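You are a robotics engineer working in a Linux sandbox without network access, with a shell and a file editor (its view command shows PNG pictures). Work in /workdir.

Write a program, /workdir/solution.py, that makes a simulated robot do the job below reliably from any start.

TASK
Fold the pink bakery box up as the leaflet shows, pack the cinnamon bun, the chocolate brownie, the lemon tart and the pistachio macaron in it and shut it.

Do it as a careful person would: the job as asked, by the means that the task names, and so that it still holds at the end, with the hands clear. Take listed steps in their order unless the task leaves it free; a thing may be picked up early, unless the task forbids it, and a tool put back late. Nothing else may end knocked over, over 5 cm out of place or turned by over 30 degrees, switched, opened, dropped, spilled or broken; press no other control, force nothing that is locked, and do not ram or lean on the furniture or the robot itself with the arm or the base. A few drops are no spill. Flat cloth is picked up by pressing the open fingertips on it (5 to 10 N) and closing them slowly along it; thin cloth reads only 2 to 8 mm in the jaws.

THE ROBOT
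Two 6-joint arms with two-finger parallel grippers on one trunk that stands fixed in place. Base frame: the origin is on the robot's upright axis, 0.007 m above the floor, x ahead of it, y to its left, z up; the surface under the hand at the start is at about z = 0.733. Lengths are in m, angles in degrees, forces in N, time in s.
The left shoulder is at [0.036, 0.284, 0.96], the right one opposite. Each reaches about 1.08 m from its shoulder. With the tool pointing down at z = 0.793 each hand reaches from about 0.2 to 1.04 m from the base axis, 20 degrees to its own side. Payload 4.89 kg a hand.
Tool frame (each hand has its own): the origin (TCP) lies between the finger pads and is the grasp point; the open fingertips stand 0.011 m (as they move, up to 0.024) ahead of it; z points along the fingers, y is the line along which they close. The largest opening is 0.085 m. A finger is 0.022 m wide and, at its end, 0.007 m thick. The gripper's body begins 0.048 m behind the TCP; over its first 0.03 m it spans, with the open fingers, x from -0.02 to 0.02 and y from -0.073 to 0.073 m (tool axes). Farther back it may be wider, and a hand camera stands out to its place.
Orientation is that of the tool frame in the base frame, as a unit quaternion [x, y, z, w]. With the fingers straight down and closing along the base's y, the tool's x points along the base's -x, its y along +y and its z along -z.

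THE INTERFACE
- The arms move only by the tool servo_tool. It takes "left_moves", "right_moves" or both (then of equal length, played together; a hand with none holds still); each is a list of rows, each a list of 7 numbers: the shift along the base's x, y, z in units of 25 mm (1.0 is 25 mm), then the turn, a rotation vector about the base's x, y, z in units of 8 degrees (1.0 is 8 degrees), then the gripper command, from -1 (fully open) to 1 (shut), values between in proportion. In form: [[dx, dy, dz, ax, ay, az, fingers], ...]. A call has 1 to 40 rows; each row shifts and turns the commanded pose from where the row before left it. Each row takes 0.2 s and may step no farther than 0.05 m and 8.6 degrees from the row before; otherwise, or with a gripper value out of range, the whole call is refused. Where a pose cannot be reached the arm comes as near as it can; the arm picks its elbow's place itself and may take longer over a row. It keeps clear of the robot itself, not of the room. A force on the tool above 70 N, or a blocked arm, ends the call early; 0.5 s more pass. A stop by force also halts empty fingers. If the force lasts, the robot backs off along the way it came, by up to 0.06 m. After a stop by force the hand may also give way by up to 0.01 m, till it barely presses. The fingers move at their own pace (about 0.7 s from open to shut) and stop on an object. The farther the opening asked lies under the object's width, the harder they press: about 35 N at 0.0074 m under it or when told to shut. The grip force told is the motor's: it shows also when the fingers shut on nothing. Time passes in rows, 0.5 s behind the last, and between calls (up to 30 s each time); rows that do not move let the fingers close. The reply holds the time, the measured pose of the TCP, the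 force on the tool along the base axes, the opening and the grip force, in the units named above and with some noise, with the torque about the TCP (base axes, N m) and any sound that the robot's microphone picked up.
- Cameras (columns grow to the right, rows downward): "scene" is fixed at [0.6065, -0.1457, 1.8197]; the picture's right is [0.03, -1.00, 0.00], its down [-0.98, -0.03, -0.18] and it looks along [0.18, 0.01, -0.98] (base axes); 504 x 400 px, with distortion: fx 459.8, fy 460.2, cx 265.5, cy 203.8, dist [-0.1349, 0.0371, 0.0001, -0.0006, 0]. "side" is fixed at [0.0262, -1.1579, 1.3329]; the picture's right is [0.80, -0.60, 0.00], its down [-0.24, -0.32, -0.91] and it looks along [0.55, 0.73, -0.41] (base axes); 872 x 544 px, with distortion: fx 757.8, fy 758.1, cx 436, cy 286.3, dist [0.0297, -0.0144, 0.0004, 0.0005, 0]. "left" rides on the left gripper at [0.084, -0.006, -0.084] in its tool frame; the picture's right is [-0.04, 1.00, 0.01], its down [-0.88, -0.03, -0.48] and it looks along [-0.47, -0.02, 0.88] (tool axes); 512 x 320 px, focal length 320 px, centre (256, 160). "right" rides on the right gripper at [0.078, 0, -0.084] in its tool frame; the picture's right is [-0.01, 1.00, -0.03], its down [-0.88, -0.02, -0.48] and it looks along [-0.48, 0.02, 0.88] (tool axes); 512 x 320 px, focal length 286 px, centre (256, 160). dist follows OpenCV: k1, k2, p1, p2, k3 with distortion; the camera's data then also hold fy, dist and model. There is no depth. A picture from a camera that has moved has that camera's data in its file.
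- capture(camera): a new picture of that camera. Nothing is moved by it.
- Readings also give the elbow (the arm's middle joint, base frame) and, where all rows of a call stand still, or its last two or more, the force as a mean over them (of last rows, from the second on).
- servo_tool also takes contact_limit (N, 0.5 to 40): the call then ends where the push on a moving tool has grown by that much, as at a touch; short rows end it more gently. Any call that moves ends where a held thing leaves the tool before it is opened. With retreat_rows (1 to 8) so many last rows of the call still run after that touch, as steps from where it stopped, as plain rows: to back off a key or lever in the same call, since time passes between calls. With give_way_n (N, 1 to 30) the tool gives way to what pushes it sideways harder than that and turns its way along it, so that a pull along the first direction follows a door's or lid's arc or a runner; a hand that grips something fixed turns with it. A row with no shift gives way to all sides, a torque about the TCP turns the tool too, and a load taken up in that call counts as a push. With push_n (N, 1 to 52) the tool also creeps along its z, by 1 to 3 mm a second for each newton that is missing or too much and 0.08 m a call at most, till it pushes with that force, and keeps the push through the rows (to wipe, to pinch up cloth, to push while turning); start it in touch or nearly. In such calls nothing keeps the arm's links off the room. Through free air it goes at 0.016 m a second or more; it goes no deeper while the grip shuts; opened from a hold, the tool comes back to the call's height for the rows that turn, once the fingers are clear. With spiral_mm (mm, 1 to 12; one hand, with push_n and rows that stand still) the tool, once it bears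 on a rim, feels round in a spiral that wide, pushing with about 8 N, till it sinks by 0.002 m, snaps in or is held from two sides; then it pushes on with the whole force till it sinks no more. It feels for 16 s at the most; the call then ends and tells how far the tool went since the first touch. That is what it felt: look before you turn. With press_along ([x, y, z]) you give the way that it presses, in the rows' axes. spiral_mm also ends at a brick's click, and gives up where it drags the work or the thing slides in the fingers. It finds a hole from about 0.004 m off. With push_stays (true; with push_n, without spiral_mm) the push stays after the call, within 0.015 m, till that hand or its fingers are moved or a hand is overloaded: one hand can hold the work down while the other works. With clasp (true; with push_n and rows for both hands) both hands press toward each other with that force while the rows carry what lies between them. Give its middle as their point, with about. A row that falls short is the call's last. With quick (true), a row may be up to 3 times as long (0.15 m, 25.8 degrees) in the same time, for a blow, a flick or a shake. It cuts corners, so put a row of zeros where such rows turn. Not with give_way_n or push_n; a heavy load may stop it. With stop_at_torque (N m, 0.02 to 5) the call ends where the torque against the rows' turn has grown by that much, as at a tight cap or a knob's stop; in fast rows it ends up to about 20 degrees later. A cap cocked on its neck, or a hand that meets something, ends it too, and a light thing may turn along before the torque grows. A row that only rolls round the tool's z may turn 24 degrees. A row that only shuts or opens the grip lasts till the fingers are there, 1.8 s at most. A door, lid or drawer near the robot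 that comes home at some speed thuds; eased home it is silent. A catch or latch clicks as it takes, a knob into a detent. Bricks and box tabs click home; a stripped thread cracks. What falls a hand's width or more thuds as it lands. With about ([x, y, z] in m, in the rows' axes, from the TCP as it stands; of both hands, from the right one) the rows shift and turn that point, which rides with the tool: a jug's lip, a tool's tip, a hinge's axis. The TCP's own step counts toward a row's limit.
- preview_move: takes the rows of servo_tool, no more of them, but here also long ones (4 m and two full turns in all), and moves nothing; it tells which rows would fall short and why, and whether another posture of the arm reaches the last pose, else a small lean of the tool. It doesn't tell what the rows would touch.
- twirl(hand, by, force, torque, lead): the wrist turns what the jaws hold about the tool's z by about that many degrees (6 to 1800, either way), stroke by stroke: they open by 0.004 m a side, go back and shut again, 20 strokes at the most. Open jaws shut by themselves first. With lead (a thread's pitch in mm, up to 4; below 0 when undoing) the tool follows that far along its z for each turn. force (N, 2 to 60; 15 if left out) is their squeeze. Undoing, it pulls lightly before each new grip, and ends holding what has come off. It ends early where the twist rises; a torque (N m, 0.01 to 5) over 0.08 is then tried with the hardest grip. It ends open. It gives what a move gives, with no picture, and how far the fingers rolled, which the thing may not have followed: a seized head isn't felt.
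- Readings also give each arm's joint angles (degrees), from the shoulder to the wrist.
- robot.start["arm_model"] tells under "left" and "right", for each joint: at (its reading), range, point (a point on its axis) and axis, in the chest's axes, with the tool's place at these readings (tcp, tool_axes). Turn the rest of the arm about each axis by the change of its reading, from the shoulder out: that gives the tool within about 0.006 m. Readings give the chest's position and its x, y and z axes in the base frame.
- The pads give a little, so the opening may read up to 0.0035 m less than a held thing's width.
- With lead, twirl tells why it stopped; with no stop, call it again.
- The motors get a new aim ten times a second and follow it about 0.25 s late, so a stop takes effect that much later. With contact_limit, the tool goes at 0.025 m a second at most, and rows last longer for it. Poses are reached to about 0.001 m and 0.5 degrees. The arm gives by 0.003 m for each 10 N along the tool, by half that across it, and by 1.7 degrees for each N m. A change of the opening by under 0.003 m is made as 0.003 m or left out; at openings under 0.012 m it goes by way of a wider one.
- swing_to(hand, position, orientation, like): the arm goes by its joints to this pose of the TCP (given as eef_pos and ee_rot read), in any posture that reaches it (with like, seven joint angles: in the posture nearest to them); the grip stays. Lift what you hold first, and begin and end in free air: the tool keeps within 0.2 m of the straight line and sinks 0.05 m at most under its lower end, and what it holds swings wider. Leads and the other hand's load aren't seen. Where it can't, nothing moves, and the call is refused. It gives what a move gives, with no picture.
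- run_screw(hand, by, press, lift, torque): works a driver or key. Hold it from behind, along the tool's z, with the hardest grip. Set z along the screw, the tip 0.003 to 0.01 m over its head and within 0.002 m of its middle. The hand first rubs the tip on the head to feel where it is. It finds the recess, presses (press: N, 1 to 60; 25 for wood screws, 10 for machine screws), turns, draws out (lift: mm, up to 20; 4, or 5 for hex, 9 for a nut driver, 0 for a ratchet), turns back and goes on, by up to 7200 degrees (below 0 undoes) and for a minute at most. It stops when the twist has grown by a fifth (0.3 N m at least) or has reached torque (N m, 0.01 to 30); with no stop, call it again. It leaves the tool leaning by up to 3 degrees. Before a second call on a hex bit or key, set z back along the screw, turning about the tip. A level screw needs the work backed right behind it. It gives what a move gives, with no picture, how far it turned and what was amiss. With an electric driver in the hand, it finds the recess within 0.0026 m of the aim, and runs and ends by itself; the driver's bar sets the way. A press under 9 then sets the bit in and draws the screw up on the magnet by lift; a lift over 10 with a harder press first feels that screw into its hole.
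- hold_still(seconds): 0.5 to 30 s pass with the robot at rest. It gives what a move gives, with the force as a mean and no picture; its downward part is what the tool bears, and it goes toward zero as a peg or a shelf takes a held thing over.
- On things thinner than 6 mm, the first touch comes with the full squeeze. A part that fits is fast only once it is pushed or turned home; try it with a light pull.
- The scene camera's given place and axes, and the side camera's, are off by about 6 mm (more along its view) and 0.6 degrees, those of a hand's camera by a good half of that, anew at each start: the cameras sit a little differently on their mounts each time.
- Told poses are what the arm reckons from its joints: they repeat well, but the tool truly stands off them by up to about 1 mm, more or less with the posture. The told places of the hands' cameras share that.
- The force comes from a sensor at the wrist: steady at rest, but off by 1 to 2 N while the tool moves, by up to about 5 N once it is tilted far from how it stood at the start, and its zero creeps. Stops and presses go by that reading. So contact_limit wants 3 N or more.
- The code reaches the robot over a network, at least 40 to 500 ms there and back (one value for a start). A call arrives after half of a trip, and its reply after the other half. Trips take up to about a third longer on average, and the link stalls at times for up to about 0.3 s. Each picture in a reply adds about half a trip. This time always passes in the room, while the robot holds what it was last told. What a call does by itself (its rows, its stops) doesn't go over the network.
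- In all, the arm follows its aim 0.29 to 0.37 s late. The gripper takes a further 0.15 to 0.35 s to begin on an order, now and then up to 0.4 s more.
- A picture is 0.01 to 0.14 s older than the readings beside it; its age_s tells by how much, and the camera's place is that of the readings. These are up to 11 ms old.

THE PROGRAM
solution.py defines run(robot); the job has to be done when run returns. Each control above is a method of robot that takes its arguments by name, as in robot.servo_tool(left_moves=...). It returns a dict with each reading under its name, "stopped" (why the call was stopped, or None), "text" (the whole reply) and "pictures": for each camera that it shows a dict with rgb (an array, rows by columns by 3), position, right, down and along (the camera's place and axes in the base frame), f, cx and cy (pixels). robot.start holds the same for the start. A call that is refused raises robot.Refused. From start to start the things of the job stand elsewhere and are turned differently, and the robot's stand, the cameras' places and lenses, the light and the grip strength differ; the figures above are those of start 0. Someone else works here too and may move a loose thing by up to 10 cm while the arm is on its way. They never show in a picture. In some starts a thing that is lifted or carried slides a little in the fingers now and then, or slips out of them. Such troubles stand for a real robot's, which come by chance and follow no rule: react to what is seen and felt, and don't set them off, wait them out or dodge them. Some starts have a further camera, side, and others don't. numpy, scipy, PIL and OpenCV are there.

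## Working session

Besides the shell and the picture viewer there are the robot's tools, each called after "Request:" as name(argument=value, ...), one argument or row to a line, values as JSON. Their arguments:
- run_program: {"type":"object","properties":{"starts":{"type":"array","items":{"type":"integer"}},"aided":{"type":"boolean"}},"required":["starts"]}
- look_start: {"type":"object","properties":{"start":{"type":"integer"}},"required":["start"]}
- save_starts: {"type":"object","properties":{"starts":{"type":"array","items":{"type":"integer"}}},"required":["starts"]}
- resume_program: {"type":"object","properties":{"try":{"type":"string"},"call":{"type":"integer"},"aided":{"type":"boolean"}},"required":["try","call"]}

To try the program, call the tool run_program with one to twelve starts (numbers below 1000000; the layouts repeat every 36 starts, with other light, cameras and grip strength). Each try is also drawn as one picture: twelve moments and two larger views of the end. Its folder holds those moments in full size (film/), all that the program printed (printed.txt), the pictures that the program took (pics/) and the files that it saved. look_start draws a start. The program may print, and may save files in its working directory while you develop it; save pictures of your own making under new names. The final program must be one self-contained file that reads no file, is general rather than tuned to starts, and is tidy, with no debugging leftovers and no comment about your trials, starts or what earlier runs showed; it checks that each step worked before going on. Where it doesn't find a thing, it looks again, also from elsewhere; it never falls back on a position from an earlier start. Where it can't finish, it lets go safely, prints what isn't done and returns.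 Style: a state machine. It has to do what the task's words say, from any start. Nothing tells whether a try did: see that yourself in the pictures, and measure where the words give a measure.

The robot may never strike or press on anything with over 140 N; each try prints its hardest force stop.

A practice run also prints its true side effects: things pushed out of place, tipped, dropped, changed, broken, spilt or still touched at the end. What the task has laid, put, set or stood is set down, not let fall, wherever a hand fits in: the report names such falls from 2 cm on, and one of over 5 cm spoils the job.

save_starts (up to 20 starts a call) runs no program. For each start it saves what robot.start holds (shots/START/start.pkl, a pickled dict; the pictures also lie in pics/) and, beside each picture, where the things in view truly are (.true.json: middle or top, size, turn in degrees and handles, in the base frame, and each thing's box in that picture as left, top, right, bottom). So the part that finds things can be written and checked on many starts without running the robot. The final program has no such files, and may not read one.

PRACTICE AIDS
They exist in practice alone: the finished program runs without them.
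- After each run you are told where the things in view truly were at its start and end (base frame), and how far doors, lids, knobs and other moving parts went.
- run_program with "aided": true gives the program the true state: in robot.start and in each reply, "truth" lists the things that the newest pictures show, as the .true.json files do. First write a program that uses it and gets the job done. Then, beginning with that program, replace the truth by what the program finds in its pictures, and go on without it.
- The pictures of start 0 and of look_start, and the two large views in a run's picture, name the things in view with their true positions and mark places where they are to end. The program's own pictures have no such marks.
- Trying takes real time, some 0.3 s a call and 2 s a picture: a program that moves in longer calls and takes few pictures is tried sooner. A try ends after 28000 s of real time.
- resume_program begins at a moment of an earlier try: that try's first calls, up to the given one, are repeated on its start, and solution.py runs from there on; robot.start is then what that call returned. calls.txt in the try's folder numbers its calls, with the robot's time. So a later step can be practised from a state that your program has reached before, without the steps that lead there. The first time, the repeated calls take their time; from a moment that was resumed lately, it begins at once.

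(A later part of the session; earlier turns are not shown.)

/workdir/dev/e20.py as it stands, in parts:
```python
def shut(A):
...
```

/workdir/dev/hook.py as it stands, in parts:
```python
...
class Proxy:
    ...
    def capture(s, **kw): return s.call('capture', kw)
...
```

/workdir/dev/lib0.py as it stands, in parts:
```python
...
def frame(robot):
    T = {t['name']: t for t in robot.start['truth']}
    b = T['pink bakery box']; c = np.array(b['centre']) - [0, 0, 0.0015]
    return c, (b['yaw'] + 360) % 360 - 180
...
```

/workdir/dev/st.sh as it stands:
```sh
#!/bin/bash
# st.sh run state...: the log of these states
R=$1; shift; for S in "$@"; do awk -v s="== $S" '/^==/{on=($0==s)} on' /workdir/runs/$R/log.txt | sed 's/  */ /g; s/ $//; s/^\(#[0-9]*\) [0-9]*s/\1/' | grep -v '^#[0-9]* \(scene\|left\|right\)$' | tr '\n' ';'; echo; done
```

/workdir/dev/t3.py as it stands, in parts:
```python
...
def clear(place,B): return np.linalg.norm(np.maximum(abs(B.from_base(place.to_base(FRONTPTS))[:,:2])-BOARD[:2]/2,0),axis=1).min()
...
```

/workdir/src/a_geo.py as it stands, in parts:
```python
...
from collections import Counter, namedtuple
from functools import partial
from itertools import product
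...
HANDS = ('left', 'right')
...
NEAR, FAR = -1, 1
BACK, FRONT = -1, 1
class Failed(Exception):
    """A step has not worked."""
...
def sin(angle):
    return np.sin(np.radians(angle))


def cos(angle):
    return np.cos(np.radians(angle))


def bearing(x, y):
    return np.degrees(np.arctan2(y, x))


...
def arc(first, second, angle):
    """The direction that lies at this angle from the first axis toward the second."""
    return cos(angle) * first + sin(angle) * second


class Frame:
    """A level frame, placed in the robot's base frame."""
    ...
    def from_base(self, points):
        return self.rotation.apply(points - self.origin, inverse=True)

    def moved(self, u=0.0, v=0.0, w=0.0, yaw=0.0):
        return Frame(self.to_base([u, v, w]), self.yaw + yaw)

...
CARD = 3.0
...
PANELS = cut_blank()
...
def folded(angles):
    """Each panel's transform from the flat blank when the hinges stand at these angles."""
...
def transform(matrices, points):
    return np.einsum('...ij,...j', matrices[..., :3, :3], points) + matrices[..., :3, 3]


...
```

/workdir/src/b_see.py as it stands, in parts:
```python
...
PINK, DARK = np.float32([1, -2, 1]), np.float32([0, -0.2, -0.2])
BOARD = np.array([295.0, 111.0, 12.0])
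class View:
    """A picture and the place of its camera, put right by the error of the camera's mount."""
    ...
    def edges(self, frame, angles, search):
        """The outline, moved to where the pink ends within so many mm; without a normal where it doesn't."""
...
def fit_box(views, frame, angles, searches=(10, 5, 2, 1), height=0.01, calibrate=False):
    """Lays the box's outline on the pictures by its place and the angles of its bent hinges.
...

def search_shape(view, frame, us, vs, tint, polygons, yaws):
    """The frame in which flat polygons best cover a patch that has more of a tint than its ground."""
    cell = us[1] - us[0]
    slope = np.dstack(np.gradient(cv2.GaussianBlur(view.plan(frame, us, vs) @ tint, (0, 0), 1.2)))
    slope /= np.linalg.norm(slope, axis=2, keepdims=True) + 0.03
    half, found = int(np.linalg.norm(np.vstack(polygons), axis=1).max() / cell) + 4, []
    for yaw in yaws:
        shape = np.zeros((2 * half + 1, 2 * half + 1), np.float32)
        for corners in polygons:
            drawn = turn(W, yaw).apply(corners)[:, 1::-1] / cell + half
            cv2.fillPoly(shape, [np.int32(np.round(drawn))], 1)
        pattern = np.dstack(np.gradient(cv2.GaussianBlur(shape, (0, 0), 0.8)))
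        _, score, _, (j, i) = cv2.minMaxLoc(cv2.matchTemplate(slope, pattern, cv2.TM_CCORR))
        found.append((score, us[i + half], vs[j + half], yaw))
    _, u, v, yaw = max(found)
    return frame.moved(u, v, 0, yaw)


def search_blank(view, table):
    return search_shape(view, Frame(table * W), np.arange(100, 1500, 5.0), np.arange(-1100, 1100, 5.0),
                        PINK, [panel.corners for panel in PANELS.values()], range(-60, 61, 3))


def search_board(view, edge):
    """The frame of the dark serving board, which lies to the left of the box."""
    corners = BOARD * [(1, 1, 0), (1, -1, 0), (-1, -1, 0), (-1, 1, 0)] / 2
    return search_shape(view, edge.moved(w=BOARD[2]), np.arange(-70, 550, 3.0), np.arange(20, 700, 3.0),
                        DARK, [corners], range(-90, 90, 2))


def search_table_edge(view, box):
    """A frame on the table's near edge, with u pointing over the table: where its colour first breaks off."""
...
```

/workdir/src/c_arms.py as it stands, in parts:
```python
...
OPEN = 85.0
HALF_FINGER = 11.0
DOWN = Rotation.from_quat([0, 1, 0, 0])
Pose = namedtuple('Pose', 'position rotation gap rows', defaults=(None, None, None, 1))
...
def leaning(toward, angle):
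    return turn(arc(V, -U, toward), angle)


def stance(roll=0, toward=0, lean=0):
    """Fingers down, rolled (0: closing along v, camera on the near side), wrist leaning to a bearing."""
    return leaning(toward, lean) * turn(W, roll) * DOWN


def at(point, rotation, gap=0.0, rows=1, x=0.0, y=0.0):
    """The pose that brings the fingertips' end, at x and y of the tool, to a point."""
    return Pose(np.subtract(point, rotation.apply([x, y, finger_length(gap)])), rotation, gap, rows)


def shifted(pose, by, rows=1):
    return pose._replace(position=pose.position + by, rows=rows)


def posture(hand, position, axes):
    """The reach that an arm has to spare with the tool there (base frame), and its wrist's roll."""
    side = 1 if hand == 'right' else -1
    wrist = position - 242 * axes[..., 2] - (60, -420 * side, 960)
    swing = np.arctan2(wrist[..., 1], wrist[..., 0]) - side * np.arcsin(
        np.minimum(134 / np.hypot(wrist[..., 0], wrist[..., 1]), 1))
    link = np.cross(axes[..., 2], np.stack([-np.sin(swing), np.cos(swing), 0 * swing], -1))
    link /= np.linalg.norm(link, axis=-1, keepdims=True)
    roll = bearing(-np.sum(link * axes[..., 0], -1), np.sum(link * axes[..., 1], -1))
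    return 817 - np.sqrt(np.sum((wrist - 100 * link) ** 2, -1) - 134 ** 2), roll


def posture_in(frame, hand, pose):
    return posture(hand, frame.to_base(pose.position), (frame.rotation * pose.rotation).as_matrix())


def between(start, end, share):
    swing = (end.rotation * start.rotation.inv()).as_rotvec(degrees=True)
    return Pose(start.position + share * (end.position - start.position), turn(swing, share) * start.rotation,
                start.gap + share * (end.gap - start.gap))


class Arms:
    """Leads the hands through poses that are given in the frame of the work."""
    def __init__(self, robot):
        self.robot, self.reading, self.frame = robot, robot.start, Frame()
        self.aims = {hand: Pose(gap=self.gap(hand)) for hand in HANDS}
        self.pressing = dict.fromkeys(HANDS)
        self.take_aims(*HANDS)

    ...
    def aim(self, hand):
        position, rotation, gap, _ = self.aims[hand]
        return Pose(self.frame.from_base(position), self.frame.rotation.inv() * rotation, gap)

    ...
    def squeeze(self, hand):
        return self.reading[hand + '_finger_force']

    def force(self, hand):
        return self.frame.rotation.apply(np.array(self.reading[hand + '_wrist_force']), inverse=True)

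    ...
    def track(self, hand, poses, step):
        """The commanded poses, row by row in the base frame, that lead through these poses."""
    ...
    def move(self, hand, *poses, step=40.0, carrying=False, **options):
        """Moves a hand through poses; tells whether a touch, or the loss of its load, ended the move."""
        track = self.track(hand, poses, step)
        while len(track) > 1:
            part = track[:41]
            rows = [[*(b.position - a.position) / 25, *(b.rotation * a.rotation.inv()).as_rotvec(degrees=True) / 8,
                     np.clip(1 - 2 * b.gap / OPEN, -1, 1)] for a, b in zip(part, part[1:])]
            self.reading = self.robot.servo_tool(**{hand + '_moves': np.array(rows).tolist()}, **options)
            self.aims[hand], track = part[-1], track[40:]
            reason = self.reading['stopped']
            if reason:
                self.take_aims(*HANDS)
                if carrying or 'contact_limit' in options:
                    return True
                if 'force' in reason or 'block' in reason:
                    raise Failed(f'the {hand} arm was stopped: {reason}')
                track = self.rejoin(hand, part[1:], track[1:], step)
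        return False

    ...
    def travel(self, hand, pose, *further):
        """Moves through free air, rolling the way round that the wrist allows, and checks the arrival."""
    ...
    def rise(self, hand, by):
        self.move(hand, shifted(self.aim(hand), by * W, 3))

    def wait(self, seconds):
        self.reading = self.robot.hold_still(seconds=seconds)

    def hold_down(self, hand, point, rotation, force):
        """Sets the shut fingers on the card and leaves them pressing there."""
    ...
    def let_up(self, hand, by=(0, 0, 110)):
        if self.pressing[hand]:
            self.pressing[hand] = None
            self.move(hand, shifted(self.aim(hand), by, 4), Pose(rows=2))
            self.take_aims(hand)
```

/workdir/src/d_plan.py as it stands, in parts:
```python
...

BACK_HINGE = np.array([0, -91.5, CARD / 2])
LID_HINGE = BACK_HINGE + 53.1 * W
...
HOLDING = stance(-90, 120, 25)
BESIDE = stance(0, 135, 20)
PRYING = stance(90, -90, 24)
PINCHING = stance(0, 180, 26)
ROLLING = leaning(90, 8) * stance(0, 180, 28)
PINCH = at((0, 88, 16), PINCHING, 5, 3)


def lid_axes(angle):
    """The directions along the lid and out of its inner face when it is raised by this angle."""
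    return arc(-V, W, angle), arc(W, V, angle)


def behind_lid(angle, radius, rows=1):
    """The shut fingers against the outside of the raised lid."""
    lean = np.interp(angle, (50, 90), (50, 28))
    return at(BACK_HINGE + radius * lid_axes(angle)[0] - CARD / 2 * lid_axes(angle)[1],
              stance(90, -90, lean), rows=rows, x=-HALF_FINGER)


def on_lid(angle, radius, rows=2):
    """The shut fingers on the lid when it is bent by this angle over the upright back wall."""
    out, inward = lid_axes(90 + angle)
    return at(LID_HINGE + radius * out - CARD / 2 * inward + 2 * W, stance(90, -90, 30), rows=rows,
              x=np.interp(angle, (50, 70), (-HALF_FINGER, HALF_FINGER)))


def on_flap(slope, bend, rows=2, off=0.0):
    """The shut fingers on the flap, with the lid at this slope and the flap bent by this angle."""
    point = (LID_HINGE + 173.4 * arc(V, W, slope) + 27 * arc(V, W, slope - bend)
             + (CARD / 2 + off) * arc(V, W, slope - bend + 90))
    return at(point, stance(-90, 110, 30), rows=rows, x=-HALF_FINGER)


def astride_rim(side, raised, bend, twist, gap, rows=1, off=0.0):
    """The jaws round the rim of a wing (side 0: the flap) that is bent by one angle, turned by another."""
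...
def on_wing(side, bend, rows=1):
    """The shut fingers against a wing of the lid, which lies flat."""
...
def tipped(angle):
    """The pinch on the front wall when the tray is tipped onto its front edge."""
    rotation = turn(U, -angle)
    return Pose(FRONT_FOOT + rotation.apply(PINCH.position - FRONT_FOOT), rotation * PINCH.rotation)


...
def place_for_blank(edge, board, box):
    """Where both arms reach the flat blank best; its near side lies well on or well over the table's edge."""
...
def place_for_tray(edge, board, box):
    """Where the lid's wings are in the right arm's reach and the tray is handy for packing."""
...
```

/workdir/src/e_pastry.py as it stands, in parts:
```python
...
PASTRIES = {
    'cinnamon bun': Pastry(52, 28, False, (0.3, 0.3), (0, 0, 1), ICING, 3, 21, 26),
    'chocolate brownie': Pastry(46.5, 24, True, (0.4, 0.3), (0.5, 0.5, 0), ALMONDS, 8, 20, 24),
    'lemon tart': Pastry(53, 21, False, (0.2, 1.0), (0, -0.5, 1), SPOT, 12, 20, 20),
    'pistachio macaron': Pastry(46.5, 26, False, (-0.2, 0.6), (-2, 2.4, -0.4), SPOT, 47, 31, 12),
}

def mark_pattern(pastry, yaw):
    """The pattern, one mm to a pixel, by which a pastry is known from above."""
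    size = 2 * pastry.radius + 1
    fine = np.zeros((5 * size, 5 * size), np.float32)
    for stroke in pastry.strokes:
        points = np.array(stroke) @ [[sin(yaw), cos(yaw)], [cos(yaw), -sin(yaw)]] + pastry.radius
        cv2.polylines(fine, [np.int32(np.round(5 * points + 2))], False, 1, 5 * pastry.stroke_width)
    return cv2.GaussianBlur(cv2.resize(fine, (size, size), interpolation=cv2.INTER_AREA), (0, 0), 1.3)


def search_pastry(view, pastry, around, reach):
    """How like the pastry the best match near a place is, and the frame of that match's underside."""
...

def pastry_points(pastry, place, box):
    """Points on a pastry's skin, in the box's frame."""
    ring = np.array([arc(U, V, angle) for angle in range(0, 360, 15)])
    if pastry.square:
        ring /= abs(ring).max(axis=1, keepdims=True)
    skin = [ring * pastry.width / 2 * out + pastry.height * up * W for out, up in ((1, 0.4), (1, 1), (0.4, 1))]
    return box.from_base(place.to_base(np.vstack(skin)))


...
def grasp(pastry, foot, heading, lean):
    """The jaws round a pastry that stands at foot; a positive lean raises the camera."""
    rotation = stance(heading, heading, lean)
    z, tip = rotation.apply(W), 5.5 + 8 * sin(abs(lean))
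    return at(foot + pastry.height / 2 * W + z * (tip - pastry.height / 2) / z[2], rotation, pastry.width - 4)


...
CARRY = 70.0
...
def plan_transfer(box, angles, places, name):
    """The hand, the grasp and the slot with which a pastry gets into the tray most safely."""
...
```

```bash
cd /workdir && cp -r src /tmp/src_old2 && python3 - <<'EOF'
import re
def sub(f,a,b):
    s=open(f).read(); assert s.count(a)==1,(f,a,s.count(a)); open(f,'w').write(s.replace(a,b))
sub('src/b_see.py','''def search_shape(''','''def gauge(views, frame, angles, hinge):
    """The angle of one hinge at which the box's outline matches the pictures best."""
    def support(angle):
        found = [view.edges(frame, {**angles, hinge: angle}, 3)[3].any(axis=1) for view in views]
        return np.sum(np.concatenate(found) - 0.3) - abs(angle - angles[hinge]) / 10

    return max(range(0, 121, 2 if hinge in ('back', 'lid') else 5), key=support)


def search_shape(''')
sub('src/b_see.py','''def search_blank(view, table):
    return search_shape(view, Frame(table * W), np.arange(100, 1500, 5.0), np.arange(-1100, 1100, 5.0),
                        PINK, [panel.corners for panel in PANELS.values()], range(-60, 61, 3))
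''','''def search_box(view, around, angles):
    """The rough place of the box, folded so far, wherever it is on the table."""
    eye = around.from_base(view.position)
    panels = [transform(matrix, panel.corners) for matrix, panel in zip(folded(angles), PANELS.values())]
    shadows = [eye + (corners - eye) * eye[2] / (eye[2] - corners[:, 2:]) for corners in panels]
    return search_shape(view, around, np.arange(-700, 700, 5.0), np.arange(-1100, 1100, 5.0),
                        PINK, shadows, range(-60, 61, 3))
''')
sub('src/c_arms.py','''        self.pressing = dict.fromkeys(HANDS)
''','''        self.pressing, self.clicks = dict.fromkeys(HANDS), 0
''')
sub('src/c_arms.py','''            self.aims[hand], track = part[-1], track[40:]
''','''            self.aims[hand], track = part[-1], track[40:]
            self.clicks += self.reading['text'].count('click')
''')
sub('src/c_arms.py','''DOWN = Rotation''','''SHOULDERS = {'left': np.array([60, 420, 960]), 'right': np.array([60, -420, 960])}
DOWN = Rotation''')
sub('src/c_arms.py','''- (60, -420 * side, 960)''','''- SHOULDERS[hand]''')
sub('src/c_arms.py','''def between(''','''def facing(point, rotation, distance=150):
    """The pose from which the hand's camera has a point in the middle of its picture, clear of the fingers."""
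    return Pose(np.subtract(point, rotation.apply([44 - 0.43 * distance, 0, distance])), rotation, OPEN)


def overlooking(frame, hand, point, distance):
    """The steepest view of a point that an arm can reach."""
    toward = bearing(*(frame.from_base(SHOULDERS[hand]) - point)[:2])
    poses = [facing(point, stance(toward - 180, toward, lean), distance) for lean in range(0, 45, 5)]
    return max(poses, key=lambda pose: min(posture_in(frame, hand, pose)[0], 12))


def between(''')
sub('src/e_pastry.py','''def pastry_points(''','''def footing(box, board, place):
    """A place, put at the height of what bears a pastry there: the tray, the board or the table."""
    on_board = np.all(abs(board.from_base(place.origin))[:2] < BOARD[:2] / 2 + 5)
    return Frame([*place.origin[:2], box.origin[2] + (CARD if in_tray(box, place) else BOARD[2] * on_board)])


def in_tray(box, place):
    return np.all(abs(box.from_base(place.origin))[:2] < 80)


def pastry_points(''')
EOF
cat > src/f_job.py <<'EOF'
# ----------------------------------------------------------------- the job

class Job:
    """The states of the job. Each does one step, checks it and raises Failed if it has not worked."""

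    def __init__(self, robot):
        self.robot, self.arms = robot, Arms(robot)
        self.mounts, self.angles, self.places = {}, {}, {}
        self.overview = self.edge = self.board = self.transfer = None
        self.pinching = self.locked = self.carrying = False

    @property
    def box(self):
        return self.arms.frame

    # ---- looking

    def look(self, camera):
        return View(camera, self.robot.capture(camera=camera)['pictures'][camera], self.mounts)

    def look_from(self, hand, pose):
        self.arms.travel(hand, pose)
        return self.look(hand)

    def look_over(self, hand, point=(0, 0, 0), distance=200):
        self.park(*set(HANDS) - {hand})
        return self.look_from(hand, overlooking(self.box, hand, point, distance))

    def park(self, *hands):
        """Takes hands up and back, out of the scene camera's way and out of each other's."""
        for hand in hands:
            here, place = self.arms.aim(hand).position, self.box.from_base(PARKING[hand])
            if np.linalg.norm(here - place) > 20:
                self.arms.rise(hand, max(170 - here[2], 0))
                self.arms.travel(hand, Pose(place, stance(-self.box.yaw), OPEN))

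    def locate(self, views, **options):
        """Follows the box to where these pictures show it; tells the angles of its hinges there."""
        fit = fit_box(views, self.box, self.angles, **options)
        if fit.share < 0.35:
            raise Failed('the box is not seen as expected')
        self.arms.frame = fit.frame
        return fit.angles

    def find_box(self, **options):
        """Searches the whole table for the box, from the scene camera and failing that from the hands."""
        self.park(*HANDS)
        for camera in ('scene', 'right', 'left'):
            view = self.look_over(camera, distance=400) if camera in HANDS else self.look(camera)
            fit = fit_box([view], search_box(view, self.box, self.angles), self.angles, **options)
            if fit.share > 0.35:
                self.arms.frame = fit.frame
                return view
        raise Failed('the box is nowhere to be seen')

    def check(self, view, hinge, angle, tolerance=15):
        """Checks that a hinge stands at about this angle, and follows the box if it has slid."""
        views = [view, self.look('scene')]
        self.angles[hinge] = angle
        for name in self.angles:
            if name in ('back', hinge):
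                self.angles[name] = gauge(views, self.box, self.angles, name)
        self.angles[hinge] = self.locate(views)[hinge]
        if abs(self.angles[hinge] - angle) > tolerance:
            raise Failed(f'the fold stands at {self.angles[hinge]:.0f} degrees instead of {angle}')

    # ---- the flat blank

    def find_blank(self):
        self.mounts.update({camera: np.zeros(6) for camera in ('scene',) + HANDS})
        self.arms.frame = Frame(WORKPLACE)
        self.overview = self.find_box(searches=(20, 10, 5, 2), height=5)

    def place_blank(self):
        """Feels the table's height and slides the blank to where both arms can work on it."""
        arms, rotation = self.arms, stance(0, 180, 6)
        self.park('left')
        views = [self.overview, self.look_from('right', at((-60, -90, 210), stance(70, 200, 10), OPEN)),
                 self.look_from('right', at((-20, -70, 150), rotation, OPEN))]
        self.locate(views, searches=(25, 12, 5, 2), height=15, calibrate=True)
        arms.move('right', at((-20, -70, 20), rotation, 0, 5))
        if not arms.move('right', at((-20, -70, -15), rotation), step=2, contact_limit=3):
            raise Failed('the hand did not meet the blank')
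        arms.frame = self.box.moved(w=arms.tip('right', x=HALF_FINGER)[2] - CARD)
        self.locate(views, searches=(5, 2), calibrate=True)
        self.edge = search_table_edge(self.overview, self.box)
        self.board = search_board(self.overview, self.edge)
        place, press = place_for_blank(self.edge, self.board, self.box), at((-20, -70, -5), rotation, rows=4)
        for _ in range(5):
            way = self.box.from_base(place.origin) * (1, 1, 0)
            if np.linalg.norm(way) < 7:
                break
            arms.move('right', shifted(press, 20 * W, 2), press)
            arms.move('right', shifted(press, way * (0.3, 0.6, 0)), shifted(press, 1.2 * way), step=3)
            arms.rise('right', 25)
            arms.frame = self.box.moved(*0.85 * way)
            self.locate([self.look('scene')], searches=(45, 22, 10, 5, 2))
        arms.rise('right', 80)
        views = [self.look_from(hand, at((u, v, 170), turned, OPEN)) for hand, u, v, turned in (
            ('right', -40, -75, rotation), ('right', -40, -160, PRYING),
            ('left', -70, 130, PINCHING), ('left', -20, 110, HOLDING))]
        self.locate(views + [self.look('scene')], searches=(15, 8, 4, 2, 1), calibrate=True)
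        if np.linalg.norm(self.box.origin - place.origin) > 14:
            raise Failed('the blank has not come to its place')

    # ---- sides and ears

    def pry(self, hand, pad, width, lifts, push):
        """Works a flat panel's edge up by the friction of one pad; returns the table's height as felt."""
        arms, outward = self.arms, pad(1, 0).position - pad(0, 0).position

        def felt(axis):
            return (arms.aim(hand).position - pad(0, 0).position) @ axis

        def lifted(angle):
            arms.move(hand, pad(width + 8, table + 3, 2), pad(width + 6, table - 0.5, 2),
                      pad(width + 3, table - 0.5, 2))
            unloaded = arms.force(hand)
            if not arms.move(hand, pad(width - 9, table - 0.5), step=1.5, contact_limit=5):
                raise Failed("the finger did not meet the card's edge")
            depth, more = felt(outward), 3.0
            for _ in range(5):
                depth -= more
                arms.move(hand, pad(depth, table - 0.5, 2))
                more = min(2.5, 0.28 * (push - (arms.force(hand) - unloaded) @ outward))
                if more < 0.4:
                    break
            arms.move(hand, *[pad(depth + width * (cos(a) - 1), table + width * sin(a))
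                              for a in np.linspace(3, angle, angle // 5 + 1)], Pose(rows=4))
            held = (arms.force(hand) - unloaded) @ outward > 2.5
            arms.move(hand, pad(width + 8, table + 0.88 * width * sin(angle), 3))
            return held

        arms.move(hand, pad(width - 15, 14, 4))
        if not arms.move(hand, pad(width - 15, -6), step=1.5, contact_limit=3):
            raise Failed('the finger did not meet the card')
        table = felt(W) - CARD
        arms.move(hand, pad(width - 15, table + 8), pad(width + 8, table + 8, 2))
        for lift in lifts:
            for _ in range(3):
                if lifted(lift):
                    break
        return table

    def raise_side(self, side):
        """Pries a side up and holds it far over, so that it stays nearly upright when it springs back."""
        arms, width, rotation = self.arms, 53.5, leaning(90 - 90 * side, 3.5) * PRYING

        def pad(out, w, rows=1, v=45):
            return at((side * (86.5 + out), v, w), rotation, OPEN, rows, y=-side * OPEN / 2)

        def over(angle):
            return pad(41.5 * cos(angle) + 1.5 * sin(angle), table + 1.5 + 41.5 * sin(angle) - 1.5 * cos(angle), v=-5)

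        arms.hold_down('left', (3, 78, 6), HOLDING, 40)
        arms.travel('right', pad(width - 15, 90, v=-30))
        if self.angles.get(('side', side), 0) < 15:
            table = self.pry('right', pad, width, (20, 40), 14)
        else:
            table = 0
            arms.move('right', pad(width + 8, 70, 2, -5))
        arms.move('right', pad(width + 6, table + 2, 3, -5), Pose(),
                  *[pad(width * cos(a) - 1, table + width * sin(a) - 12, v=-5) for a in np.linspace(16, 90, 13)])
        arms.move('right', *[over(a) for a in (100, 110, 120, 130, 139)])
        arms.wait(30)
        arms.move('right', *[over(a) for a in (115, 90, 60)], pad(25, 90, 2, -5))
        self.check(self.look_from('right', facing((55 * side, -50, 30), PRYING)), ('side', side), 80)

    def sweep_ear(self, hand, side, end, rotation, start, seconds):
        """Sweeps an ear round until it nearly lies on its side wall; it springs back to a right angle."""
        arms, hinge = self.arms, (88 if self.locked else 91, 88, 0)

        def behind(angle, w=19):
            tip = np.interp(angle, (20, 110), (46, 40)) * arc(V, -U, angle) + 14 * arc(U, V, angle) + hinge + w * W
            return at(tip * (side, end, 1), rotation)

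        arms.travel(hand, behind(start, 90))
        arms.move(hand, behind(start), step=30)
        arms.move(hand, *[behind(a) for a in np.arange(158, start + 8, -14.4)[::-1]], Pose(rows=5 * seconds))
        arms.move(hand, *[behind(a) for a in (130, 105, 80, 65)], behind(65, 90))
        self.check(self.look_from(hand, facing((60 * side, 85 * end, 30), rotation)), ('ear', side, end), 88)

    def turn_back_ear(self, side):
        self.arms.hold_down('left', (3, 78, 6), HOLDING, 40)
        self.angles['side', side] = 75
        self.sweep_ear('right', side, BACK, stance(90), -32, 1.6)

    def turn_front_ear(self, side):
        """Turns a front ear in, and then pushes its side upright until the ears stand on the base."""
        arms = self.arms
        if side == FAR:
            hand, rotation, v = 'right', stance(90, 180, 10), 0
            arms.hold_down('left', (-60, 185, 5), BESIDE, 30)
        else:
            hand, rotation, v = 'left', BESIDE, 70
            arms.hold_down('right', (0, -48, 5), stance(90, -90, 18), 35)
            arms.let_up('left')
        self.sweep_ear(hand, side, FRONT, rotation, -32, 1.6)
        arms.move(hand, at((125 * side, v, 90), rotation, rows=5), at((125 * side, v, 42), rotation, rows=4))
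        met = arms.move(hand, at((88 * side, v, 42), rotation), step=3, contact_limit=5)
        arms.move(hand, at((122 * side, v, 42), rotation, rows=6), at((122 * side, v, 95), rotation, rows=2))
        if not met:
            raise Failed('the side is not standing')
        self.angles['side', side] = 80

    # ---- the front wall

    def raise_front(self):
        """Pries the front wall's long strip up so far that a finger gets under it."""
        arms = self.arms

        def pad(out, w, rows=1, lean=20):
            return at((0, 148.5 + out, w), leaning(90, 3.5) * stance(0, 180, lean), OPEN, rows, y=OPEN / 2)

        arms.hold_down('right', (0, -48, 5), stance(90, -90, 18), 35)
        arms.travel('left', pad(38, 90))
        table = self.pry('left', pad, 53.5, (36, 48), 13)
        arms.move('left', pad(60, table + 2, 3), pad(50, table + 2, 2), *[
            pad(110.5 * cos(a) - 59, table + 110.5 * sin(a) - 17, lean=np.interp(a, (30, 70), (20, 28)))
            for a in np.linspace(12, 80, 13)])
        arms.move('left', *[at((0, v, w), PINCHING, OPEN, 3, y=OPEN / 2) for v, w in ((152, 85), (204, 60))],
                  at((0, 165, 130), ROLLING, OPEN, 3))
        self.angles['top'] = 10
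        self.check(self.look_from('left', facing((0, 150, 30), ROLLING)), 'front', 33, 12)

    def roll_front(self):
        """Rolls the front wall over the ears while the right hand keeps the sides upright by the back ears."""
        arms, astride = self.arms, stance(90, -90, 10)

        def finger(*points):
            return [at((0, v, w), ROLLING) for v, w in points]

        def outer(v, w, gap=OPEN, lean=0.0, rows=1):
            return at((0, v, w), leaning(90, lean) * PINCHING, gap, rows, y=gap / 2)

        arms.let_up('right')
        arms.travel('right', at((0, -92, 100), astride, 80))
        arms.move('right', *[at((0, -92, w), astride, gap, 4) for w, gap in ((60, 80), (54, 72), (49, 62), (38, 62))])
        if 'inner' not in self.angles:
            arms.travel('left', at((0, 222, 130), ROLLING, 0, 4), at((0, 222, 48), ROLLING, 0, 4))
            arms.move('left', *finger((191, 49), (177, 64), (161, 77), (144, 88), (126, 97), (106, 104)))
            arms.move('left', *finger((92, 103), (76, 99), (65, 92), (56, 83), (50, 71), (47, 58), (47, 49),
                                      (50, 41), (54, 35), (59, 30), (62, 28)), step=5)
            arms.wait(8)
            arms.move('left', *finger((50, 41), (48, 58), (60, 85), (90, 125)), step=12)
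            self.angles.update(front=48, top=48, inner=48)
        arms.travel('left', outer(145, 115, rows=4), outer(145, 30, lean=10, rows=4))
        arms.move('left', *[outer(93 + 53 * cos(a), 53 * sin(a) - 10, lean=10 + 0.45 * (a - 45))
                            for a in (45, 55, 65, 75, 85, 90)])
        self.pinching = True
        arms.move('left', outer(93, 43, 53, 30, 5), Pose(rows=2))
        for bend, w in ((90, 40), (105, 34), (120, 28), (135, 23), (150, 19), (165, 17), (180, 16)):
            span = 39 * arc(W, -V, bend) + CARD / 2 * arc(V, W, bend) + (0, -8.5, 54.6 - w)
            arms.move('left', outer(93, w, np.linalg.norm(span), bearing(-span[1], span[2]) * (bend < 180), 3))
        arms.move('left', PINCH, Pose(rows=3))
        if arms.squeeze('left') < 5 or arms.gap('left') > 20:
            raise Failed('the rolled wall is not between the jaws')

    def lock_front(self):
        """Presses the rolled wall down, easing and renewing the pinch on it, until its tabs click in."""
        arms, rotation = self.arms, stance(90, -90, 35)
        arms.move('right', shifted(arms.aim('right'), 70 * W, 5))
        arms.move('right', at((40, -20, 110), rotation, 0, 5),
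                  *[at((64, v, w), rotation, rows=3) for v, w in ((25, 85), (94.5, 85), (94.5, 64))])
        for _ in range(10):
            if arms.clicks or arms.force('right')[2] > 52:
                break
            arms.move('right', shifted(arms.aim('right'), -3.5 * W, 2))
            if arms.force('right')[2] > 15 and not arms.clicks:
                arms.move('left', Pose(gap=12), Pose(rows=3))
                arms.move('left', Pose(gap=PINCH.gap), Pose(rows=3))
        arms.move('right', at((64, 94.5, 85), rotation, rows=3), at((64, 25, 90), rotation, rows=3),
                  at((20, -40, 140), rotation))
        if not arms.clicks:
            raise Failed("the front wall's tabs have not clicked in")
        self.locked = True
        self.angles.update(front=90, top=85, inner=95)
        for side in (NEAR, FAR):
            self.angles.update({('side', side): 90, ('ear', side, FRONT): 90})

    # ---- back wall and lid

    def pinch_tray(self):
        if not self.pinching:
            self.arms.travel('left', shifted(PINCH, 90 * W)._replace(gap=34), PINCH._replace(gap=34, rows=5))
            self.pinching = True
            self.arms.move('left', Pose(gap=1, rows=4), Pose(rows=2))

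    def release_tray(self):
        if self.pinching:
            self.pinching = False
            self.arms.move('left', Pose(gap=34 if self.locked else 75, rows=3), Pose(rows=3))
            self.arms.rise('left', 100)

    def place_tray(self):
        """Slides the tray, by its front wall, to where the lid and the pastries are handy."""
        arms, place = self.arms, place_for_tray(self.edge, self.board, self.box)
        self.pinch_tray()
        arms.travel('right', OVER_LID)
        arms.frame = place
        arms.move('left', Pose(gap=1, rows=3), tipped(0)._replace(rows=10), step=12)
        self.locate([self.look_from('right', shifted(OVER_LID, -70 * W)), self.look('scene')])

    def square_ear(self, side):
        """Creases a back ear anew, so that it is out of the back wall's way."""
        self.pinch_tray()
        self.sweep_ear('right', side, BACK, stance(90), 50, 6)

    def raise_back(self, radius):
        """Tips the tray so that a finger gets under the lid, and raises lid and back wall with it."""
        arms, under = self.arms, behind_lid(17, radius + 6, 4)
        self.pinch_tray()
        arms.travel('right', at((0, -radius - 190, 170), under.rotation))
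        arms.move('left', *[tipped(a) for a in np.linspace(0, 26, 9)])
        arms.move('right', shifted(under, -70 * V, 4), under)
        arms.move('left', *[tipped(a) for a in np.linspace(23, 0, 8)])
        arms.move('right', *[behind_lid(a, radius + np.interp(a, (17, 50), (6, 0))) for a in np.linspace(25, 105, 14)])
        arms.wait(8)
        arms.move('right', *[behind_lid(a, radius) for a in range(95, 30, -10)], behind_lid(30, radius + 70),
                  behind_lid(55, 330))
        self.angles['lid'] = 6
        self.check(self.look_from('right', OVER_LID), 'back', 36, 20)

    def bend_rim(self, side):
        """Twists a wing, or the flap, to a right angle between the jaws; it springs half way back."""
        arms, astride = self.arms, partial(astride_rim, side, 32)
        self.pinch_tray()
        arms.move('left', shifted(tipped(0), -8 * W, 3))
        arms.travel('right', *[astride_rim(side, a, 0, 45, 60, off=40) for a in (68, *range(62, 31, -5))])
        arms.move('right', astride(0, 45, 20, 5))
        arms.move('right', *[astride(*way, 2) for way in ((15, 52, 15), (30, 60, 12), (50, 70, 9), (70, 82, 6))])
        arms.move('right', *[astride(a, a + 8, 6) for a in np.linspace(80, 110 if side else 100, 5)])
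        arms.move('right', *[astride(*way, 2) for way in ((90, 102, 14), (75, 94, 24), (60, 86, 34), (45, 80, 44))])
        arms.move('right', *[astride_rim(side, a, 45, 80, 44) for a in np.linspace(37, 68 if side else 56, 5)])
        self.check(self.look_from('right', OVER_LID), ('wing', side) if side else 'flap', 50, 20)

    def lay_lid_flat(self):
        def on_inside(angle, rows=1):
            up, inward = lid_axes(angle)
            return at(BACK_HINGE + 165 * up + CARD / 2 * inward, leaning(180, 10) * stance(0, 90, min(angle, 15)),
                      rows=rows, x=HALF_FINGER, y=-7)

        self.pinch_tray()
        self.arms.travel('right', shifted(on_inside(55), 110 * W), on_inside(55, 4),
                         *[on_inside(a) for a in np.linspace(50, 0, 11)], Pose(rows=10))
        self.arms.rise('right', 90)
        self.angles['lid'] = 2
        self.check(self.look_from('right', facing((0, -235, 20), stance(90, -90, 5), 190)), 'back', 0)

    def crease_wing(self, side):
        """Presses a wing down onto the flat lid; it springs back to just past a right angle."""
        arms = self.arms
        self.pinch_tray()
        arms.move('left', shifted(tipped(0), -8 * W, 3))
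        arms.travel('right', shifted(on_wing(side, 25), 90 * W), on_wing(side, 25, 4))
        arms.move('right', *[on_wing(side, a, 3) for a in (35, 50, 65, 80, 95, 110, 125, 140, 152, 162, 171)])
        arms.wait(10)
        arms.move('right', *[on_wing(side, a) for a in range(160, 60, -15)], shifted(on_wing(side, 70), 70 * W, 3))
        self.check(self.look_from('right', facing((20 * side, -235, 20), stance(90, -90, 5))), ('wing', side), 97)

    # ---- packing

    def spot(self, view, name, around, reach):
        """How like a pastry the best match near a place is, and where that match stands."""
        place = search_pastry(view, PASTRIES[name], footing(self.box, self.board, around), reach)[1]
        return search_pastry(view, PASTRIES[name], footing(self.box, self.board, place), 15)

    def find_pastries(self):
        """Looks over the tray and the board, and then round them until every pastry has been seen."""
        self.release_tray()
        self.park(*HANDS)
        views = [self.look('scene'), self.look_over('left')]
        self.locate(views)
        self.board = search_board(views[0], self.edge)
        middle, scores = self.box.from_base(self.board.origin), dict.fromkeys(PASTRIES, 0)
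        for aside in (0 * U, -120 * U, 120 * U, 120 * V):
            views.append(self.look_over('left', middle + aside, 280))
            for view, name in product(views, PASTRIES):
                score, place = self.spot(view, name, self.board.toward(self.box, 0.3), 300)
                if score > scores[name]:
                    scores[name], self.places[name] = score, place
            if min(scores.values()) > LIKENESS:
                return
            views.clear()
        raise Failed(f'the {min(scores, key=scores.get)} is nowhere to be seen')

    def choose_pastry(self):
        """Plans how the next pastry is to be taken, and goes over it for a close look."""
        waiting = [name for name in PASTRIES if not in_tray(self.box, self.places[name])]
        if not waiting:
            return 'check the contents'
        self.transfer = max((plan_transfer(self.box, self.angles, self.places, name) for name in waiting),
                            key=lambda transfer: transfer.merit)
        name, hand, expected = self.transfer.name, self.transfer.hand, self.places[self.transfer.name]
        self.park(*set(HANDS) - {hand})
        hover = drawn_back(self.taking(), 70)._replace(gap=PASTRIES[name].width + 20, rows=3)
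        self.arms.travel(hand, shifted(hover, 70 * W), hover, Pose())
        score, place = self.spot(self.look(hand), name, expected, 60)
        if score < LIKENESS:
            raise Failed(f'the {name} is not where it was seen')
        self.places[name] = place
        twist = ((place.yaw - expected.yaw + 45) % 90 - 45) * PASTRIES[name].square
        if np.linalg.norm(place.origin - expected.origin) > 15 or abs(twist) > 15:
            raise Failed(f'the {name} has moved')
        self.transfer = self.transfer._replace(take=self.transfer.take + twist)

    def taking(self):
        name = self.transfer.name
        return grasp(PASTRIES[name], self.box.from_base(self.places[name].origin), self.transfer.take, self.transfer.lean)

    def pick_pastry(self):
        """Closes the jaws on the pastry little by little, until they just hold it."""
        arms, name, hand = self.arms, self.transfer.name, self.transfer.hand
        width = PASTRIES[name].width
        around = self.taking()._replace(gap=width + 20)
        arms.move(hand, drawn_back(around, 42)._replace(rows=3))
        if arms.move(hand, around, step=3, contact_limit=3):
            raise Failed(f'the fingers met something beside the {name}')
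        gap = width + 6
        while arms.squeeze(hand) < GENTLE:
            gap -= 2 if arms.squeeze(hand) < 0.5 else 1
            if gap < width - 16:
                raise Failed(f'the {name} is not between the jaws')
            arms.move(hand, Pose(gap=gap + 5.2), Pose(gap=gap), Pose(rows=2))
        self.carrying = True

    def carry(self, *poses):
        hand = self.transfer.hand
        if self.arms.move(hand, *poses, step=15, carrying=True) or self.arms.squeeze(hand) < 0.5:
            self.carrying = False
            raise Failed(f'the {self.transfer.name} has slipped out of the jaws')

    def set_down(self, pose):
        """Carries the pastry over the walls to a place, lowers it until it stands and lets go."""
        arms, hand = self.arms, self.transfer.hand
        here = arms.aim(hand)
        pose = pose._replace(gap=here.gap)
        height = grasp(PASTRIES[self.transfer.name], CARRY * W, 0, self.transfer.lean).position[2]
        self.carry(shifted(here, (height - here.position[2]) * W, 6))
        self.carry(shifted(pose, (height - pose.position[2]) * W))
        if not arms.move(hand, shifted(pose, 8 * W), step=4, contact_limit=3):
            arms.move(hand, shifted(pose, -1.5 * W), step=1.5, contact_limit=3)
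        if arms.aim(hand).position[2] > pose.position[2] + 16:
            raise Failed(f'the {self.transfer.name} did not get down to its place')
        self.carrying = False
        arms.move(hand, Pose(gap=here.gap + 13, rows=3), Pose(rows=2))
        arms.move(hand, drawn_back(arms.aim(hand), 35), shifted(drawn_back(arms.aim(hand), 35), 70 * W), step=15)

    def pack_pastry(self):
        _, name, hand, lean, _, slot, heading = self.transfer
        self.set_down(grasp(PASTRIES[name], slot, heading, lean))
        view = self.look_over(hand)
        self.locate([view])
        self.see_in_tray([view], name)
        return 'choose a pastry'

    def see_in_tray(self, views, name):
        score, place = max((self.spot(view, name, self.box, 70) for view in views), key=lambda match: match[0])
        if score < LIKENESS:
            raise Failed(f'the {name} is not seen in the tray')
        self.places[name] = place

    def check_contents(self):
        views = [self.look_over('right'), self.look_over('left'), self.look('scene')]
        self.locate(views)
        for name in PASTRIES:
            self.see_in_tray(views, name)

    # ---- shutting

    def shut_lid(self):
        """Brings the lid over, tucks its flap in behind the front wall and presses it home."""
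        arms, holding = self.arms, stance(-90, 100, 45)

        def backstop(v, w, rows):
            return at((0, v, w), stance(90, -90, 30), rows=rows, x=-HALF_FINGER)

        arms.hold_down('left', (0, 86, 63), holding, 12)
        arms.travel('right', behind_lid(55, 330), behind_lid(35, 300), behind_lid(22, 270), behind_lid(22, 203, 3))
        arms.move('right', *[behind_lid(a, 203) for a in np.linspace(29, 90, 9)])
        arms.move('right', *[on_lid(a, np.interp(a, (50, 70), (150, 128))) for a in (10, 20, 30, 40, 50, 58, 64)])
        arms.let_up('left', (0, 12, 16))
        arms.move('left', at((0, 150, 85), holding, rows=3), at((0, 150, 150), on_flap(26, 47).rotation, rows=3),
                  on_flap(26, 47, 3, 25), on_flap(26, 50, 3), on_flap(25, 56))
        arms.move('right', shifted(arms.aim('right'), (0, -15, 25), 2), backstop(-105, 90, 4), backstop(-100, 46, 3),
                  backstop(-94, 46, 2))
        for slope, bend in ((24, 65), (23, 80), (22, 92), (20, 103), (16, 104), (13, 102), (11, 98)):
            arms.move('left', on_flap(slope, bend))
        arms.move('right', backstop(-102, 46, 2), backstop(-102, 90, 2), on_lid(70, 110, 4), on_lid(78, 110, 3))
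        arms.move('left', shifted(arms.aim('left'), (0, 40, 15), 3), shifted(arms.aim('left'), (0, 50, 70), 2))
        for angle in (82, 86, 90, 91.5):
            arms.move('right', on_lid(angle, 110))
            if arms.force('right')[2] > 20:
                break
        arms.wait(10)
        arms.move('right', shifted(on_lid(90, 110), 90 * W, 4))
        self.park('right')
        self.angles.update({'back': 90, 'flap': 87, ('wing', NEAR): 90, ('wing', FAR): 90})
        self.check(self.look_from('left', facing((0, 30, 50), PINCHING)), 'lid', 92, 6)
        self.park('left')

    # ---- after a failure

    def let_go(self):
        """Puts back what is carried and takes both hands off the work."""
        if self.carrying:
            self.set_down(self.taking())
        for hand in HANDS:
            self.arms.let_up(hand)
        self.park('right')
        self.release_tray()
        self.park('left')


EOF
cat > src/g_run.py <<'EOF'
# ------------------------------------------------------- the state machine

State = namedtuple('State', 'action arguments fallback', defaults=((), None))
STATES = {
    'find the blank': State(Job.find_blank),
    'place the blank': State(Job.place_blank, fallback='find the blank'),
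    'raise the near side': State(Job.raise_side, [NEAR]),
    'raise the far side': State(Job.raise_side, [FAR]),
    'turn the far back ear': State(Job.turn_back_ear, [FAR]),
    'turn the near back ear': State(Job.turn_back_ear, [NEAR]),
    'turn the far front ear': State(Job.turn_front_ear, [FAR]),
    'turn the near front ear': State(Job.turn_front_ear, [NEAR]),
    'raise the front wall': State(Job.raise_front),
    'roll the front wall': State(Job.roll_front),
    'lock the front wall': State(Job.lock_front, fallback='roll the front wall'),
    'place the tray': State(Job.place_tray),
    'square the far back ear': State(Job.square_ear, [FAR]),
    'square the near back ear': State(Job.square_ear, [NEAR]),
    'raise the back wall': State(Job.raise_back, [245]),
    'bend the near wing': State(Job.bend_rim, [NEAR]),
    'bend the far wing': State(Job.bend_rim, [FAR]),
    'bend the flap': State(Job.bend_rim, [0]),
    'lay the lid flat': State(Job.lay_lid_flat),
    'crease the near wing': State(Job.crease_wing, [NEAR]),
    'crease the far wing': State(Job.crease_wing, [FAR]),
    'raise the lid': State(Job.raise_back, [203]),
    'find the pastries': State(Job.find_pastries),
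    'choose a pastry': State(Job.choose_pastry, fallback='find the pastries'),
    'pick the pastry up': State(Job.pick_pastry, fallback='find the pastries'),
    'pack the pastry': State(Job.pack_pastry, fallback='find the pastries'),
    'check the contents': State(Job.check_contents, fallback='find the pastries'),
    'shut the lid': State(Job.shut_lid),
}
FOLLOWING = dict(zip(STATES, [*list(STATES)[1:], None]))
TRIES = 4


def run(robot):
    job, state, failures, troubled = Job(robot), 'find the blank', Counter(), False
    while state:
        action, arguments, fallback = STATES[state]
        try:
            if troubled:
                job.let_go()
                job.find_box()
            state, troubled = action(job, *arguments) or FOLLOWING[state], False
        except (Failed, robot.Refused) as trouble:
            print(f'Could not {state}: {trouble}.')
            failures[state] += 1
            if failures[state] == TRIES:
                with suppress(Failed, robot.Refused):
                    job.let_go()
                print('Not done:', ', '.join(list(STATES)[list(STATES).index(state):]) + '.')
                return
            state, troubled = fallback or state, True
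    print('The box is folded, packed and shut.')
EOF
python3 - <<'EOF'
def sub(f,a,b):
    s=open(f).read(); assert s.count(a)==1,(f,a,s.count(a)); open(f,'w').write(s.replace(a,b))
sub('src/a_geo.py','from functools','from contextlib import suppress\nfrom functools')
sub('src/d_plan.py','''BACK_HINGE = np''','''WORKPLACE = (800, 0, 738)
PARKING = {'left': np.array([400, 330, 1020]), 'right': np.array([400, -520, 1020])}
BACK_HINGE = np''')
sub('src/d_plan.py','''PINCHING, 5, 3)
''','''PINCHING, 5, 3)
OVER_LID = at((0, -260, 245), stance(90, -90, 10), OPEN)
''')
sub('src/c_arms.py','''def posture(hand''','''def drawn_back(pose, by):
    return shifted(pose, -by * pose.rotation.apply(W))


def posture(hand''')
sub('src/e_pastry.py','''

def mark_pattern''','''LIKENESS = 0.5
GENTLE = 2.5


def mark_pattern''')
EOF
dev/st.sh 038_start10 shut_lid | cut -c1-1500; dev/st.sh 038_start21 shut_lid | cut -c1-1500
```

```text
== shut_lid;#259 L(0,111,170) F(1,1,-1) g85/0; locate 3.4 share 0.93 [1,-3,1 0 0];#262 L(0,82,159) F(2,1,0) g0/22 [1,-3,1 0 0];#263 L(0,82,73) F(1,1,0) g0/22;#264 L(1,82,62) F(0,2,12) g0/16;#265 R(-1,-289,262) F(0,2,-1) g0/22;#266 R(-1,-286,67) F(1,2,0) g0/21;#267 R(-1,-102,199) F(1,1,0) g0/17 LID12;#268 R(-1,33,118) F(1,1,1) g0/17 LID64;#269 L(-1,94,71) F(1,1,0) g0/22 [1,-2,1 0 0];#270 L(1,99,110) F(1,1,0) g0/22 FLAP53;#271 R(0,-103,39) F(1,0,0) g0/16 [1,-1,1 0 0] RBE90 BW90 LBE90 FLAP57;#272 L(1,99,104) F(1,2,0) g0/22 FLAP66;#273 L(1,94,96) F(0,3,0) g0/22 LID66 FLAP78;#274 L(0,90,89) F(1,3,1) g0/22 FLAP88;#275 L(1,87,83) F(0,4,1) g0/21 LID70 FLAP98;#276 L(1,88,70) F(0,4,1) g0/16 LID74;#277 L(1,90,62) F(1,3,1) g0/22 LID76;#278 L(1,91,56) F(1,2,2) g0/22 [1,0,1 0 0] LID78 FLAP96;#279 R(-1,26,86) F(1,1,3) g0/17 LID81 FLAP92;#280 L(1,142,125) F(0,0,-1) g0/22;#281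 R(0,27,78) F(0,2,1) g0/17 LID85;#282 R(-1,28,71) F(1,0,1) g0/17 LID88 FLAP90;#283 R(-1,29,63) F(1,1,1) g0/17 LID92 FLAP88;#284 R(-1,29,60) F(0,2,1) g0/17;#285;#286 R(-1,29,152) F(1,1,0) g0/21; off [1,0,1 0 0];#289 L(0,142,149) F(1,1,-1) g0/22 [0,0,1 0 0];#290 L(-414,458,263) F(0,0,0) g85/0;#291 R(-1,29,152) F(1,1,-1) g0/22;#292 R(-326,-387,262) F(1,1,-1) g85/0; off [0,0,1 0 0];shut_lid#258 [0,0,1 0 0] RBE90 BW90 LID93 LBE90 FLAP86;
== shut_lid;#261 L(-1,110,170) F(1,-1,-1) g85/0; locate 2.7 share 0.72 [1,-2,1 0 0];#264 L(0,81,160) F(1,-1,-1) g0/28 [1,-2,1 0 0];#265 L(0,81,72) F(1,-1,0) g0/29;#266 L(-1,81,63) F(0,-1,12) g0/26;#267 R(-1,-290,264) F(1,-1,0) g0/29;#268 R(-2,-287,68) F(1,-1,1) g0/29;#269 R(-2,-103,200) F(0,-1,1) g0/29 LID12;#270 R(-2,32,120) F(1,-1,2) g0/26 LID63;#271 L(-1,93,73) F(1,-1,-1) g0/29;#272 L(1,100,110) F(0,-1,0) g0/29 LID64 FLAP54;#273 R(-1,-104,41) F(0,-2,1) g0/26 [2,-2,1 0 0] RBE90 BW90 LBE90 FLAP58;#274 L(1,98,103) F(1,1,0) g0/29 FLAP66;#275 L(1,94,96) F(0,1,1) g0/29 FLAP78;#276 L(1,90,90) F(0,2,1) g0/29 LID66 FLAP88;#277 L(1,87,82) F(0,2,1) g0/29 LID68 FLAP97;#278 L(1,88,70) F(1,2,1) g0/29 LID72;#279 L(1,90,62) F(1,1,1) g0/28 LID75;#280 L(0,91,56) F(1,0,0) g0/29 [1,-1,1 0 0] LID76;#281 R(-1,26,88) F(-1,-1,4) g0/26 [2,-2,1 0 0] LID80 FLAP92;#282 L(1,142,125) F(1,-1,0) g0/28;#283 R(-1,27,79) F(0,0,3) g0/26 LID84;#284 R(-1,28,72) F(0,-1,3) g0/26 LID88;#285 R(-1,28,65) F(0,0,3) g0/26 LID91 FLAP88;#286 R(-1,28,61) F(0,0,2) g0/26 LID93 FLAP87;#287;#288 R(-1,28,154) F(0,0,1) g0/29; off [2,-2,1 0 0];#291 L(-2,144,148) F(0,-1,-1) g0/29 [0,0,1 0 0];#292 L(-375,484,270) F(-1,-1,0) g85/0;#293 R(-3,30,154) F(0,0,1) g0/29;#294 R(-347,-364,270) F(0,0,1) g85/0; off [0,0,1 0 0];shut_lid#260 [0,0,1 0 0] BW90 LID93 LBE90 FLAP87;
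```

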